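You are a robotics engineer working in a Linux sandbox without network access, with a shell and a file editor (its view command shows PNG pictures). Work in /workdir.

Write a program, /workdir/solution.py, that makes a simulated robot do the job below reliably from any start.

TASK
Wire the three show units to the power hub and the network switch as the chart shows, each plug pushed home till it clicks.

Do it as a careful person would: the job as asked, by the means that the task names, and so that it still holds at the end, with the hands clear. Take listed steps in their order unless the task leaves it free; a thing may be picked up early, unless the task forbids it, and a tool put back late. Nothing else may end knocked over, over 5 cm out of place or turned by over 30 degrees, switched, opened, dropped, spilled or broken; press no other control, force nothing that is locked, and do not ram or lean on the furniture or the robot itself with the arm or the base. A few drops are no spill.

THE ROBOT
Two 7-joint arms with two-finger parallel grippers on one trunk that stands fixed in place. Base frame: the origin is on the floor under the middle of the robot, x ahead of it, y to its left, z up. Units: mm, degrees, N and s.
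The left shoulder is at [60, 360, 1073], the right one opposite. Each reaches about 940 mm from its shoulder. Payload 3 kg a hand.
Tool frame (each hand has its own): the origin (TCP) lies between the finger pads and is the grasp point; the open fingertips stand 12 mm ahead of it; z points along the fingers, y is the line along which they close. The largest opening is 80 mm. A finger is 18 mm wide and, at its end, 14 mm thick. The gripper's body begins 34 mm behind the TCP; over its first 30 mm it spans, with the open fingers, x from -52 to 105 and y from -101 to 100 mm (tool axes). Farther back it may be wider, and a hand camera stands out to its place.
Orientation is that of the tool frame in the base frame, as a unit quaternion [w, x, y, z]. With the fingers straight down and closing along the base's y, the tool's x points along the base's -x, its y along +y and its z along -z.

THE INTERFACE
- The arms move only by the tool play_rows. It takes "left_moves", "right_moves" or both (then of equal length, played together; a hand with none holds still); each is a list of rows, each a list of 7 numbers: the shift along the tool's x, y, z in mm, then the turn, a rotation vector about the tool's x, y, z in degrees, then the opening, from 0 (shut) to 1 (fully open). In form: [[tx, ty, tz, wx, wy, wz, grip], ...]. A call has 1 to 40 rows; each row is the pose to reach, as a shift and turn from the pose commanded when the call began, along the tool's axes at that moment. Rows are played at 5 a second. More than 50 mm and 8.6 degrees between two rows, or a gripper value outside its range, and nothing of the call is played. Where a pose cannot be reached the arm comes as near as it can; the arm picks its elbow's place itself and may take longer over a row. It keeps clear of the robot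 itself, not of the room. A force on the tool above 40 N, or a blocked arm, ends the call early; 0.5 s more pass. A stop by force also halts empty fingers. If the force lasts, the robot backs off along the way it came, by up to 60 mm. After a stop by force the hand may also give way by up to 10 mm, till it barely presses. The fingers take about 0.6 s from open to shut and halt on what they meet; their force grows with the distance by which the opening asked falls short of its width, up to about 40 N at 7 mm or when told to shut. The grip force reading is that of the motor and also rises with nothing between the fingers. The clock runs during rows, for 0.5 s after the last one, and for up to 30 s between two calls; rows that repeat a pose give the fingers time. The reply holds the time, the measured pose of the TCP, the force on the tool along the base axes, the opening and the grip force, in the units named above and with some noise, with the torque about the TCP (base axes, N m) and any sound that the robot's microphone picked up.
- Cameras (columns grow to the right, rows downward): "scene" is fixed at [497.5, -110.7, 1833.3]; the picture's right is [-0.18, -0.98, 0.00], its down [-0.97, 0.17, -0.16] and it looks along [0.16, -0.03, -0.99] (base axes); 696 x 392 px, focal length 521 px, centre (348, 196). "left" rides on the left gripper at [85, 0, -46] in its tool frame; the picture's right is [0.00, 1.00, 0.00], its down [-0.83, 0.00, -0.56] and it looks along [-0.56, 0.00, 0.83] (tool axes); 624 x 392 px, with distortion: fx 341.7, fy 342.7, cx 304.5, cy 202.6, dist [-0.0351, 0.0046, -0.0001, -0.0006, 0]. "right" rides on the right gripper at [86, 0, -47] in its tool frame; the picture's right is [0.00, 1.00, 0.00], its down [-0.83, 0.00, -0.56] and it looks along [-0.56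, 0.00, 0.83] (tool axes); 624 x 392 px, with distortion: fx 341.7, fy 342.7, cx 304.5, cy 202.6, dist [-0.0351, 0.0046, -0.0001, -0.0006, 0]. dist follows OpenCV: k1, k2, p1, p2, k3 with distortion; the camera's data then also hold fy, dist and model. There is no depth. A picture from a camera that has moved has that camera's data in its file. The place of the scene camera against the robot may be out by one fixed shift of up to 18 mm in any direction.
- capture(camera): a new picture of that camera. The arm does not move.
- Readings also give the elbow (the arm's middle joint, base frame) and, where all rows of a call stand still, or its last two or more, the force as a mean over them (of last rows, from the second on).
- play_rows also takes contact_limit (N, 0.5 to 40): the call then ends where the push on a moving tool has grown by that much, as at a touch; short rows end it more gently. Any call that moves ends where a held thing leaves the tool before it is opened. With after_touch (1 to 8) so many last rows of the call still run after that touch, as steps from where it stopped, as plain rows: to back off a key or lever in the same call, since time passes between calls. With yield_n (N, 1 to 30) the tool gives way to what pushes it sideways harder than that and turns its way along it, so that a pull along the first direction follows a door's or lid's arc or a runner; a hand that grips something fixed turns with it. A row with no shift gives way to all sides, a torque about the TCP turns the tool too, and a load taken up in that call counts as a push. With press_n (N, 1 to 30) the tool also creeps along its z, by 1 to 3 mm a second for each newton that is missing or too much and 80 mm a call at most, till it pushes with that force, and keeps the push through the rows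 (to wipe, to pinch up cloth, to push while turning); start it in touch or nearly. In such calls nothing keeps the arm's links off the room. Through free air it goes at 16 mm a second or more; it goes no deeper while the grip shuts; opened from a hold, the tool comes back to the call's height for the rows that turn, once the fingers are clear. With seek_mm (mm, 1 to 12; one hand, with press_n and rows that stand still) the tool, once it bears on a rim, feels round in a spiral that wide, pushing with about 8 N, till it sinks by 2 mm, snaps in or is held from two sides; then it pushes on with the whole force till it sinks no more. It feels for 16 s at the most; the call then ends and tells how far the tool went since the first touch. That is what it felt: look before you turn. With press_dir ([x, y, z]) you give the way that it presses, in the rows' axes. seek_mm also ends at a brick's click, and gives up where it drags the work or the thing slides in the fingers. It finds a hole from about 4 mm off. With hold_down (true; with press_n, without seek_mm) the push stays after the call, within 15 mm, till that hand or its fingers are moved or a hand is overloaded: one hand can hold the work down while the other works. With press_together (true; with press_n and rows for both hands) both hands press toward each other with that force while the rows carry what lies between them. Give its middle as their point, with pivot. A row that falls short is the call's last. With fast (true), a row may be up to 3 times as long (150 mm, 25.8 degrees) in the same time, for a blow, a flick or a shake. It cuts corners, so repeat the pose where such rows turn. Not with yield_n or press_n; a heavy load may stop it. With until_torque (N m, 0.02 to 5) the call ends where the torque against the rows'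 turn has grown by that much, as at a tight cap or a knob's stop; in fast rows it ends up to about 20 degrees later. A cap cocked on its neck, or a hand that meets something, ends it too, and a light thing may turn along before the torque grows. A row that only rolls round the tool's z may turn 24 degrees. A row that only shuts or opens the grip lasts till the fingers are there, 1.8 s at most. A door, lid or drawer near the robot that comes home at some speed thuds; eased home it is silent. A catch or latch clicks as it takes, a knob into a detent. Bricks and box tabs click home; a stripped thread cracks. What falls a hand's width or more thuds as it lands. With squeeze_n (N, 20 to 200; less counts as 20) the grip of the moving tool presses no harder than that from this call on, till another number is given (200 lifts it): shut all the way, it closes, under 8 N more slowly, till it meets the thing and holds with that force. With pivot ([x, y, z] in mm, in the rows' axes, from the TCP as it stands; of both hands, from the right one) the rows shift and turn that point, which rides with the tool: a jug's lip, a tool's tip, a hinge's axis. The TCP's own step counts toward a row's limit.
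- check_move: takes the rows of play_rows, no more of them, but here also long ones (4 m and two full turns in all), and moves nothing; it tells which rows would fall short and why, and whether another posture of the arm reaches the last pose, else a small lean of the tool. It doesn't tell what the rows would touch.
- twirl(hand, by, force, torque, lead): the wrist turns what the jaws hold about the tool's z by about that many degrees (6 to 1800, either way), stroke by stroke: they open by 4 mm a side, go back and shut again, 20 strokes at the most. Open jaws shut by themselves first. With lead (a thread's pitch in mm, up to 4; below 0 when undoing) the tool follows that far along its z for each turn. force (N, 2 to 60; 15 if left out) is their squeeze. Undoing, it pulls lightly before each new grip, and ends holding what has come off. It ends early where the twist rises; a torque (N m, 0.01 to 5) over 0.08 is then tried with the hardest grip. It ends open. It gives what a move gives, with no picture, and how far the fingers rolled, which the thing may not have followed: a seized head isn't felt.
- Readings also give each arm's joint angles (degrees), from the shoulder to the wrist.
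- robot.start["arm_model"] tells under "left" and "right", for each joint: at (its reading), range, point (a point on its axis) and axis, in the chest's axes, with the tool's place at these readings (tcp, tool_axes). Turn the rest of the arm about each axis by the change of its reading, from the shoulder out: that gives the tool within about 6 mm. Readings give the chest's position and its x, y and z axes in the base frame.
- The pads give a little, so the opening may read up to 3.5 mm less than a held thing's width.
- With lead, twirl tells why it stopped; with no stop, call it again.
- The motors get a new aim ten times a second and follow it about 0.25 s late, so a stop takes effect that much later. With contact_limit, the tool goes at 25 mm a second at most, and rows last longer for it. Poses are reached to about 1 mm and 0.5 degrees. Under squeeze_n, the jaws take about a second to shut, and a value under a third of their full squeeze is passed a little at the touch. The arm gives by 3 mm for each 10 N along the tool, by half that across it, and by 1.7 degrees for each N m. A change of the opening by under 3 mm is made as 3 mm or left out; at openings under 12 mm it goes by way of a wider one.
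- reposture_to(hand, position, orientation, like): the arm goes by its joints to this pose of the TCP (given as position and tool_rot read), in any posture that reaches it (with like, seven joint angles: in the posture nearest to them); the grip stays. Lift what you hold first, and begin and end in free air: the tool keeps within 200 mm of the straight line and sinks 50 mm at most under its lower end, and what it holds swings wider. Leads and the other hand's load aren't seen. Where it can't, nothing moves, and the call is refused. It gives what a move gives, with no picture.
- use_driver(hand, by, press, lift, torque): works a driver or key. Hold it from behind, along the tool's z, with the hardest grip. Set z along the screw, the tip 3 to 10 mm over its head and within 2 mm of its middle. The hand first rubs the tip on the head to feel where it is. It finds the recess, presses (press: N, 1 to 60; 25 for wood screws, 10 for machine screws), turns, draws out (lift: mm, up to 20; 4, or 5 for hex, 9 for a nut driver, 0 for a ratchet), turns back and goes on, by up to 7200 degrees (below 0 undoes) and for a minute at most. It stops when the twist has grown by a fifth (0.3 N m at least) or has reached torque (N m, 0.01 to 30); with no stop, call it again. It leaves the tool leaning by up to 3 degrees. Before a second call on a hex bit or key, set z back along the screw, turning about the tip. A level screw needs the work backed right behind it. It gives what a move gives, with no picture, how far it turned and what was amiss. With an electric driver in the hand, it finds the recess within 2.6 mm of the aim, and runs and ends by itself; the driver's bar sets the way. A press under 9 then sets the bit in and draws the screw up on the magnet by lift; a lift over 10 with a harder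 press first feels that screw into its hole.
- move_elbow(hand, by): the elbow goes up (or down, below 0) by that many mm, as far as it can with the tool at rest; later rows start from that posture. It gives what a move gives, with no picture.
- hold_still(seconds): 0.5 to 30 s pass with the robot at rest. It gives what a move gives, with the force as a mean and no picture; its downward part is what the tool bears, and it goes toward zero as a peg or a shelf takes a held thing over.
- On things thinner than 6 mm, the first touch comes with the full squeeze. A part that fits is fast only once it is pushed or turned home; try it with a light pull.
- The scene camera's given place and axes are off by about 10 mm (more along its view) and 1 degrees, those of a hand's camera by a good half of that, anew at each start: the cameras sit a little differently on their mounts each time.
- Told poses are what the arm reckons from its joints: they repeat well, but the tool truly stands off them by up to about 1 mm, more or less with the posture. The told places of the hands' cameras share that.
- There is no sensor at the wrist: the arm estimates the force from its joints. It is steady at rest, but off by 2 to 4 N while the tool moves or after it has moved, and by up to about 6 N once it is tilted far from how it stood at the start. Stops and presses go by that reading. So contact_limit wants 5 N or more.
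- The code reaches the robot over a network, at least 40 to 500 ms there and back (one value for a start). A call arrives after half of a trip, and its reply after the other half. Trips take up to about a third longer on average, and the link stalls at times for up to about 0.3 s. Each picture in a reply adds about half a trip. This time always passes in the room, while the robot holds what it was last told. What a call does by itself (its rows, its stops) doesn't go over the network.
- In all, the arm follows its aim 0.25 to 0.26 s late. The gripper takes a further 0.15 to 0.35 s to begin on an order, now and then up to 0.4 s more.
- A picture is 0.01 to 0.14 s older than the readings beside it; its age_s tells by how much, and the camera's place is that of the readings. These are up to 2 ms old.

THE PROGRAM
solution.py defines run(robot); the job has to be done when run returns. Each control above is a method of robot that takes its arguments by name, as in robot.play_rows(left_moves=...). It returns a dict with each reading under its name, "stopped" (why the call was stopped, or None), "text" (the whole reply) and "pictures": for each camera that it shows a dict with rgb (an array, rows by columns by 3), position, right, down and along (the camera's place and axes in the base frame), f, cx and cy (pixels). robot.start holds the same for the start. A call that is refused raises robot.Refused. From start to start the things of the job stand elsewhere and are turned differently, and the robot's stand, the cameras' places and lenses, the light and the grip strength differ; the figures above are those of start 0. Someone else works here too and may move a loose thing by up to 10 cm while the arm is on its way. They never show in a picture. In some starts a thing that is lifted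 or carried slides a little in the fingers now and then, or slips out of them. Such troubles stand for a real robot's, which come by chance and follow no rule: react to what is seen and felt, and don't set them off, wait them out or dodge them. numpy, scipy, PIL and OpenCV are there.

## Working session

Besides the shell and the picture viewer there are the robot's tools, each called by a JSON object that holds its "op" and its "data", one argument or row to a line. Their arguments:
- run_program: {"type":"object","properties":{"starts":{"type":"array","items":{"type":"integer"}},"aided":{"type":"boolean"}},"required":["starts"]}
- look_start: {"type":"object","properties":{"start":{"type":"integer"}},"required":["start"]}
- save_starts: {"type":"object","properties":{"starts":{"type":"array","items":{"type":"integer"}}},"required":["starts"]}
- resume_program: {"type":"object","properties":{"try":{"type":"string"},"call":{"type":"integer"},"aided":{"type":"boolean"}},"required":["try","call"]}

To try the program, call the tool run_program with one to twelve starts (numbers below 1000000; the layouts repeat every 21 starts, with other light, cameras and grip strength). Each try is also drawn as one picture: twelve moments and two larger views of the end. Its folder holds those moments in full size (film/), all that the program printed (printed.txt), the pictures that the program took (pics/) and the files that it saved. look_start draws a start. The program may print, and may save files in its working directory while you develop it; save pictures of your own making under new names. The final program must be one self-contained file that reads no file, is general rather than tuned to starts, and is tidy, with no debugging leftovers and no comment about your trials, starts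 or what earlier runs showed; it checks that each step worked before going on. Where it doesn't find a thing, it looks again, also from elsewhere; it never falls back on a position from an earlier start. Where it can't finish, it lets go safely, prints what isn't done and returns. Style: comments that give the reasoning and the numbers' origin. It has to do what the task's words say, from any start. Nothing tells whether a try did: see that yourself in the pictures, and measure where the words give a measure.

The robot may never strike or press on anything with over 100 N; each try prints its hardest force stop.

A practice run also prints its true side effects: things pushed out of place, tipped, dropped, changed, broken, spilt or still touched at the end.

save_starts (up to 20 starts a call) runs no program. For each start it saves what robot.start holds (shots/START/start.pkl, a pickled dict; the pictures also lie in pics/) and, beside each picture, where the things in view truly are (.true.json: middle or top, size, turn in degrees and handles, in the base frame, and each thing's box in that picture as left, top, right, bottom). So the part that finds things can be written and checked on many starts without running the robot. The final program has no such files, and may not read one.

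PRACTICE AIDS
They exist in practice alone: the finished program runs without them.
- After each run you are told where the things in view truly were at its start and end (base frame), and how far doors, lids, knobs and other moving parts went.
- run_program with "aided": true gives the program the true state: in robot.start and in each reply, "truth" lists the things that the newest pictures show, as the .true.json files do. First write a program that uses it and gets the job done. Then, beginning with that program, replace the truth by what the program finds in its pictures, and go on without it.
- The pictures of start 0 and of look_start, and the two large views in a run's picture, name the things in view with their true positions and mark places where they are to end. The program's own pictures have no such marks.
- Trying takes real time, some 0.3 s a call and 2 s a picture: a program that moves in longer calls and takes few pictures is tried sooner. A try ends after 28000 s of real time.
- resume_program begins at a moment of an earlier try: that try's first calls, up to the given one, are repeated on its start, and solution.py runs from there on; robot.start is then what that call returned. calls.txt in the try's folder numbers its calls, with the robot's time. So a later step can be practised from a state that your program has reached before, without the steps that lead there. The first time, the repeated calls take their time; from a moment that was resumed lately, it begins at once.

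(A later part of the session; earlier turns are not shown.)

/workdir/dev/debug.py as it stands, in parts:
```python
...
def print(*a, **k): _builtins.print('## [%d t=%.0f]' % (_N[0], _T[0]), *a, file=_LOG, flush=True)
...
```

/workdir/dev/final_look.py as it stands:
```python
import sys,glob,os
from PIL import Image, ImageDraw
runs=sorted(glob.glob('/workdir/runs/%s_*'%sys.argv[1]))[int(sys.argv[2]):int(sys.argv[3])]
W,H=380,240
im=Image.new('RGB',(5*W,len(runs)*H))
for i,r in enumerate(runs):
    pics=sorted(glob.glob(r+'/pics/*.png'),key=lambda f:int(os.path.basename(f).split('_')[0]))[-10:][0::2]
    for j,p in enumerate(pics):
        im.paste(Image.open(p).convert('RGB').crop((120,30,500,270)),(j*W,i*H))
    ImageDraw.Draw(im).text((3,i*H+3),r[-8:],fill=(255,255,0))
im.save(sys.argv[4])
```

```bash
cd /workdir; cat src/p*.py | cmp - solution.py && echo same; wc -l solution.py; python3 dev/final_look.py 059 0 6 v/a.png; python3 dev/final_look.py 059 6 12 v/b.png; python3 dev/final_look.py 060 0 9 v/c.png; ls
```

```text
same
1638 solution.py
__pycache__
build.sh
dev
pics
runs
shots
solution.py
solution_055.py.bak
src
src_010
src_013
src_014
src_016
src_017
src_019
src_024
src_036
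src_043
src_049
src_051
src_055
src_059
start0
tools_mont.py
v
```

View /workdir/v/a.png

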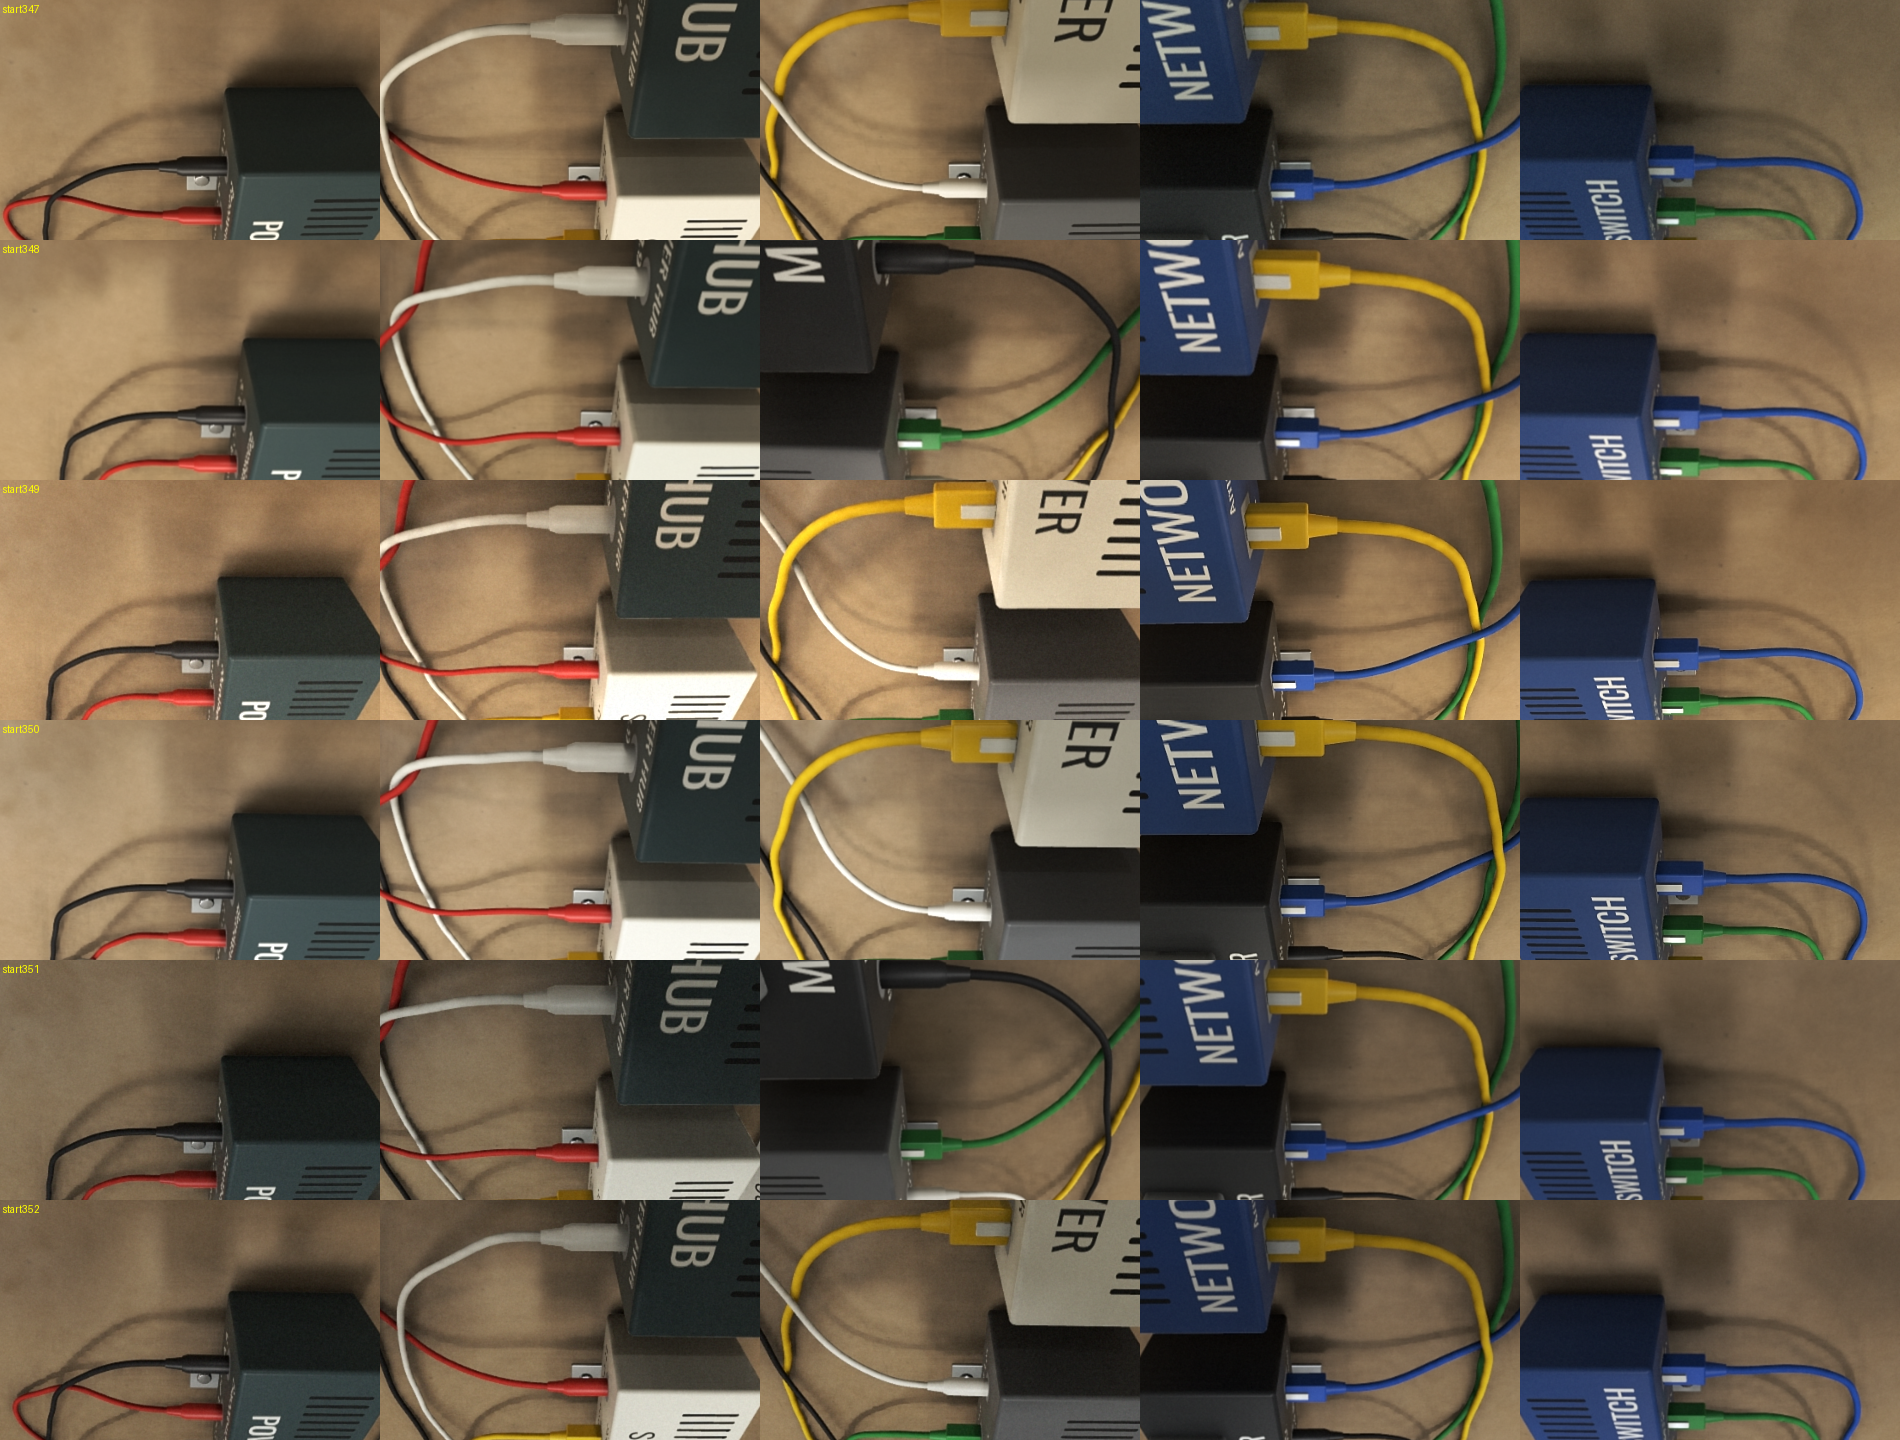

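View /workdir/v/b.png

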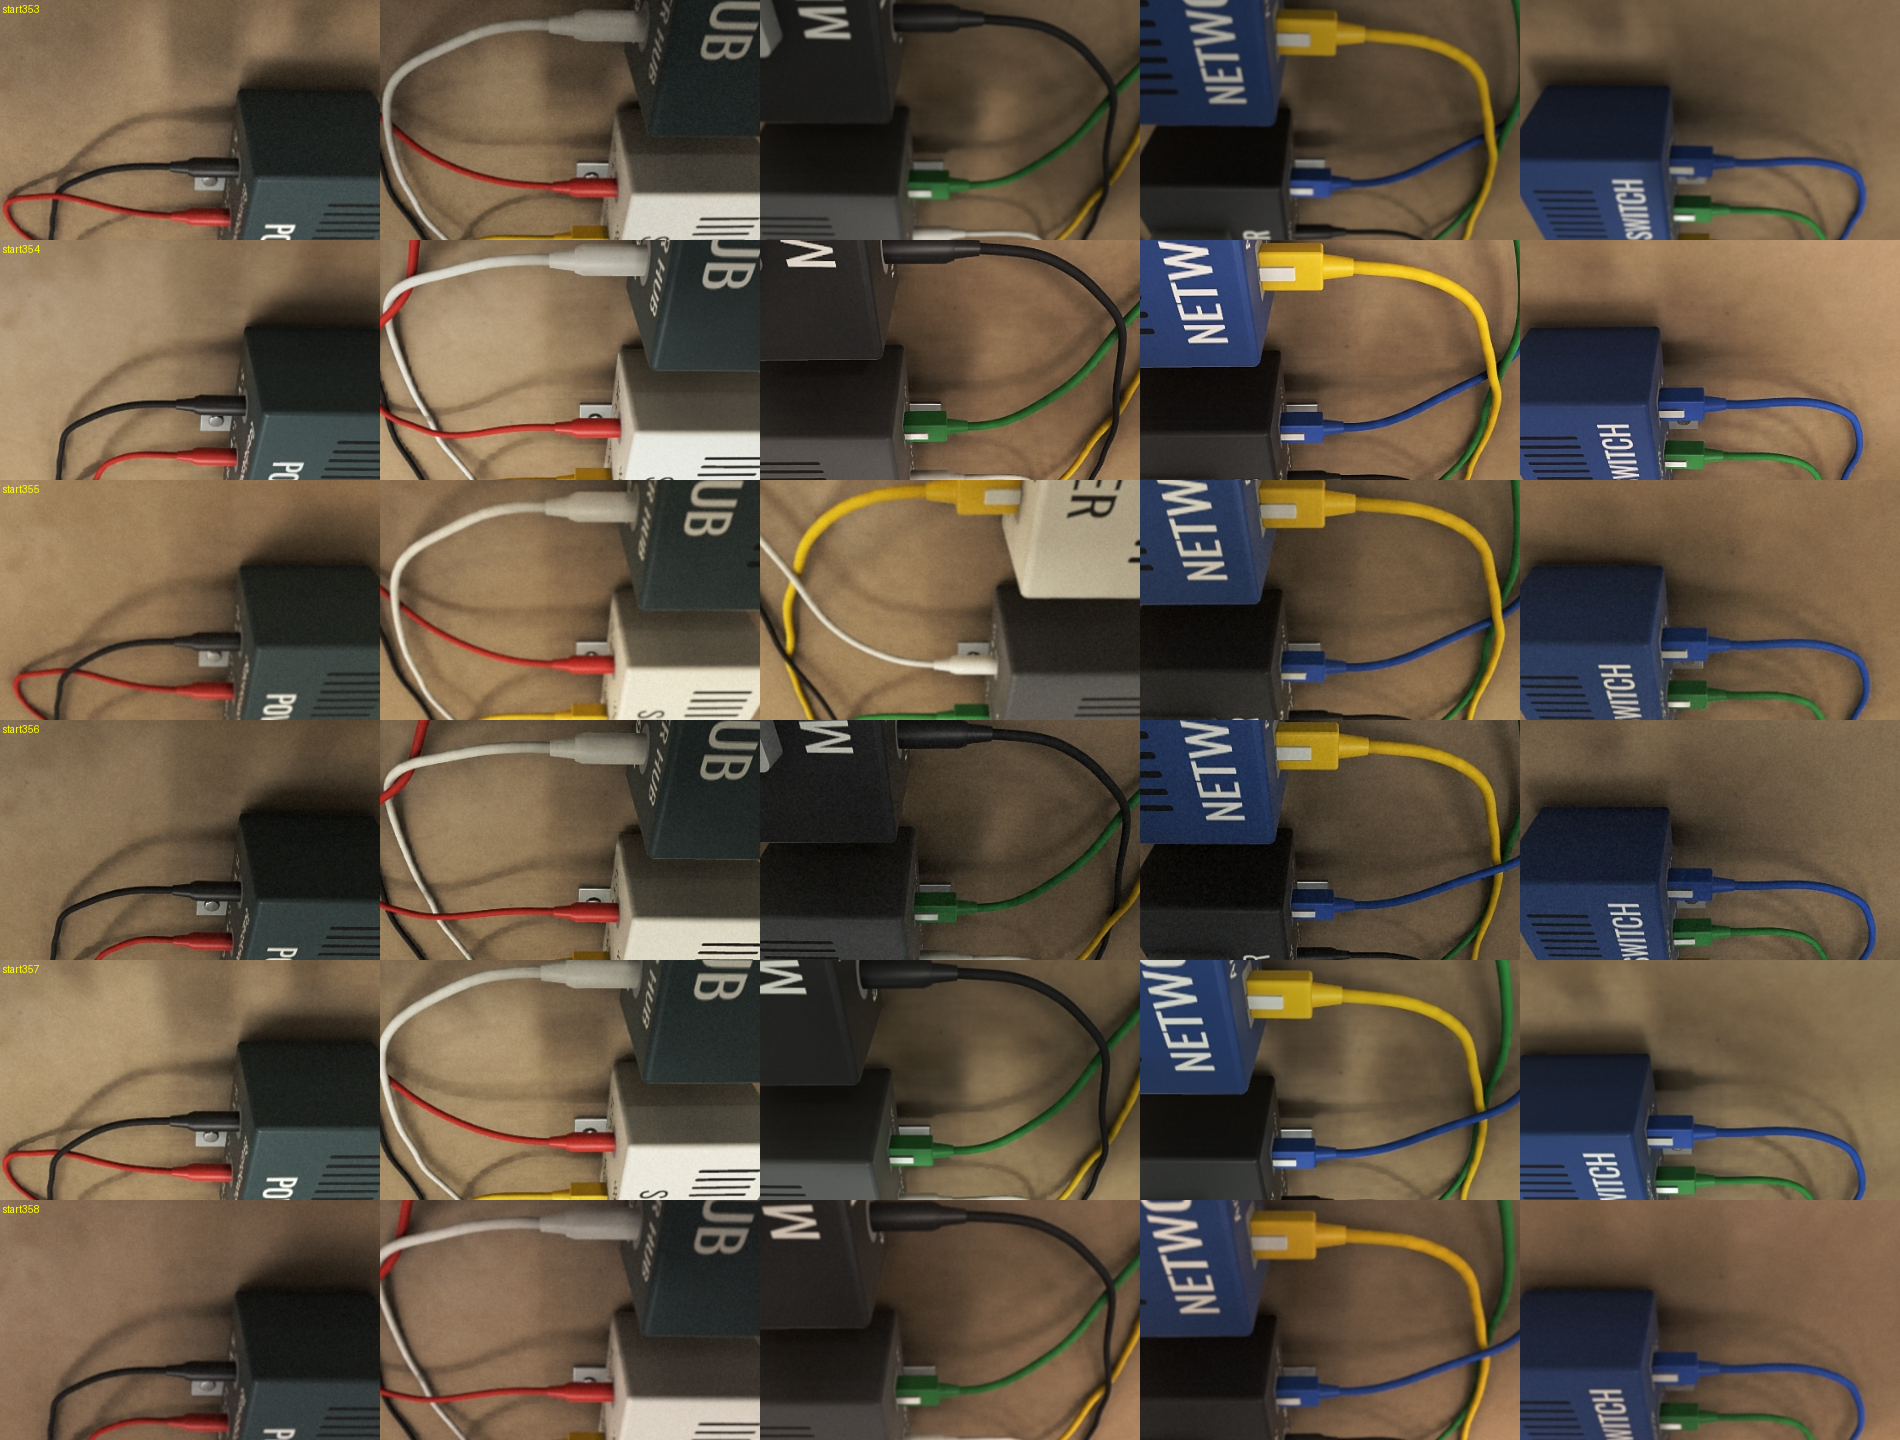

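View /workdir/v/c.png

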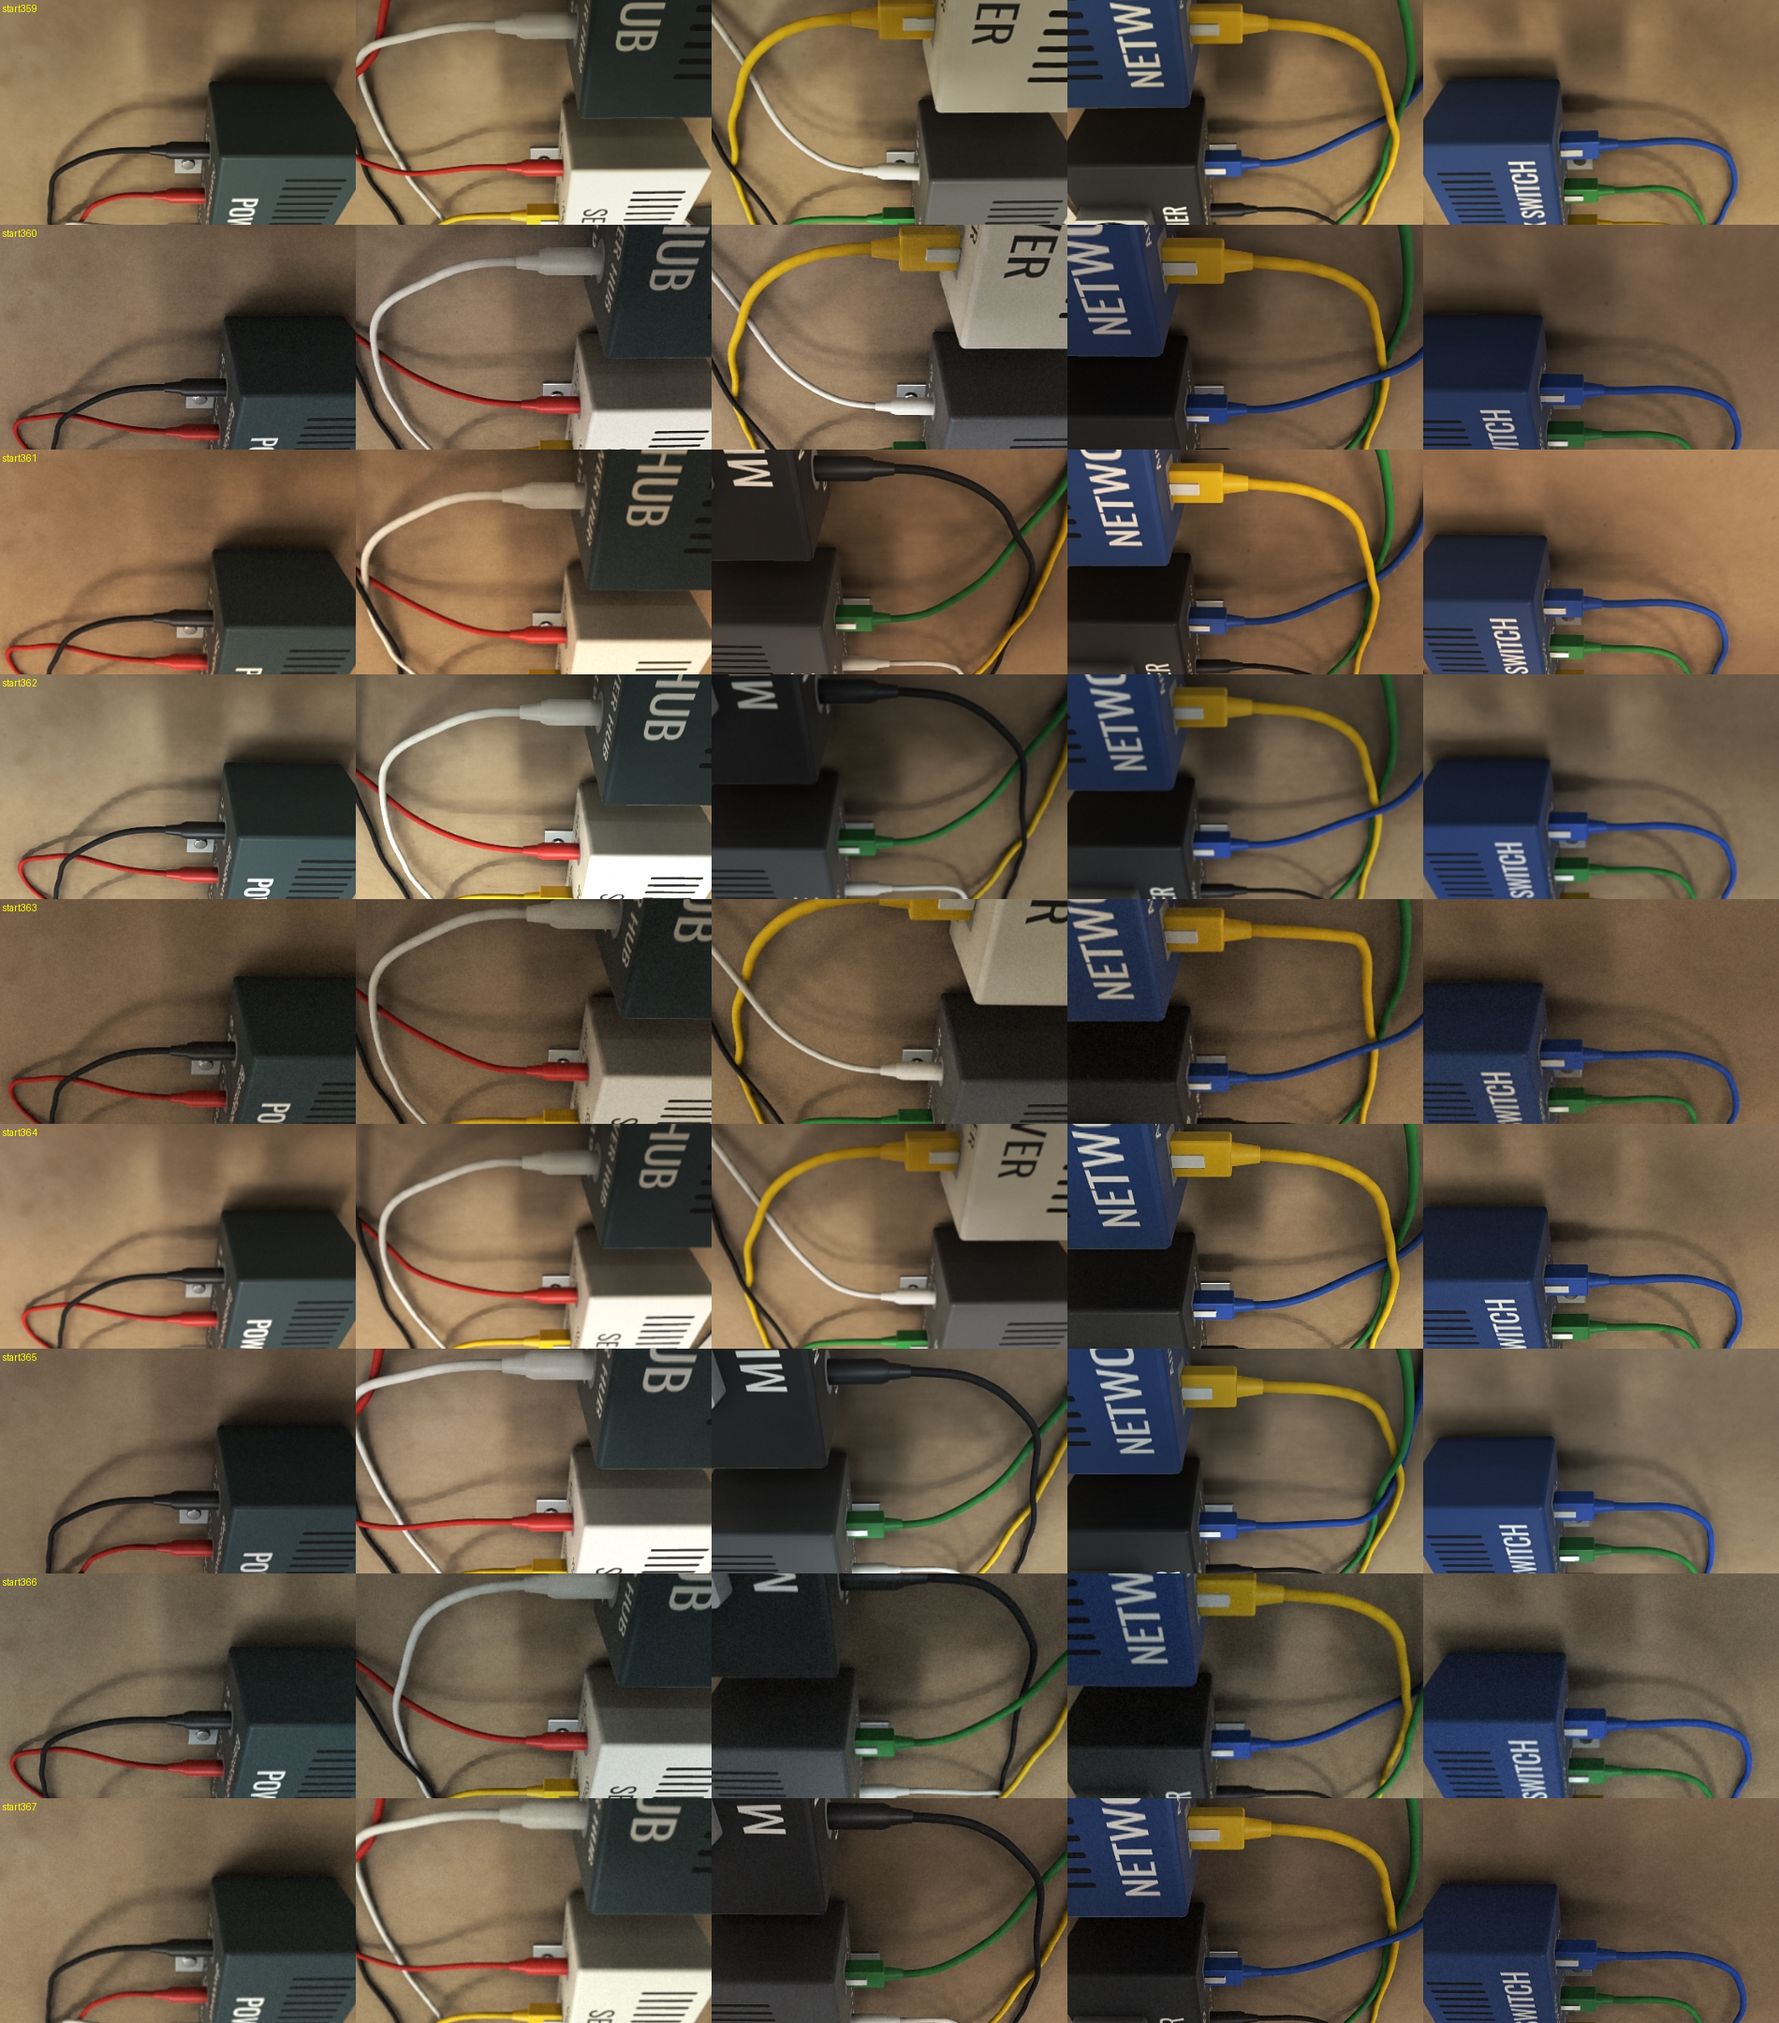

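```bash
cd /workdir; rm -f solution_055.py.bak; python3 -c "import ast;ast.parse(open('solution.py').read());print('ok')"; grep -nE "open\(|truth|pickle|imwrite|\.save\(" solution.py | head; grep -nE "^import|^from" solution.py; sed -n 1,40p solution.py
```

```text
ok
15:from dataclasses import dataclass
16:from functools import partial
17:from itertools import combinations, product
19:import cv2
20:import numpy as np
21:from scipy.optimize import least_squares, minimize
22:from scipy.spatial import cKDTree
23:from scipy.spatial.transform import Rotation
"""Wire three show units to a power hub and a network switch, as the chart shows.

The chart:  hub 12 V - red   - SERVER - yellow - switch 1
            hub 19 V - white - NODE   - green  - switch 2
            hub  5 V - black - MINER  - blue   - switch 3      Network plugs go in with the clip up.

The program finds the row of sockets and calibrates both hand cameras on it. Then, plug by plug,
it surveys the table, measures the chosen plug from three close views, picks it up and pushes it
home till the click is heard. A plug that lies badly is first turned over or laid on a clear spot.
Every step starts from new pictures, so a plug that has slipped or been moved is simply found again.
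At the end every socket is looked at once more.

Units: mm, degrees, N. Costs only rank choices: 1 is a slight drawback, 10 about one more step of work.
"""
from dataclasses import dataclass
from functools import partial
from itertools import combinations, product

import cv2
import numpy as np
from scipy.optimize import least_squares, minimize
from scipy.spatial import cKDTree
from scipy.spatial.transform import Rotation

# ------------------------------------------------------------------------------------ the job
# The five boxes are screwed down in one row. All sizes in this block were measured in calibrated
# close-up pictures or by touch. Per socket: its offset to the left of the row's middle, and the
# lead that the wiring chart gives it.
SOCKETS = {
    'hub 5 V': (330, 'black'), 'hub 12 V': (290, 'red'), 'hub 19 V': (250, 'white'),
    'server power': (164, 'red'), 'server network': (116, 'yellow'),
    'node power': (24, 'white'), 'node network': (-24, 'green'),
    'miner power': (-116, 'black'), 'miner network': (-164, 'blue'),
    'switch 1': (-250, 'yellow'), 'switch 2': (-290, 'green'), 'switch 3': (-330, 'blue'),
}
POWER, NETWORK = ('red', 'white', 'black'), ('yellow', 'green', 'blue')
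LEADS = POWER + NETWORK
SOCKET_HEIGHT = 34.0
# Solids of the row: offset to the left, half width, from and to behind the faces, height.
BOXES = [(290, 65, 0, 72, 67), (140, 52, 0, 72, 67), (0, 52, 0, 82, 67), (-140, 52, 0, 72, 67),
```

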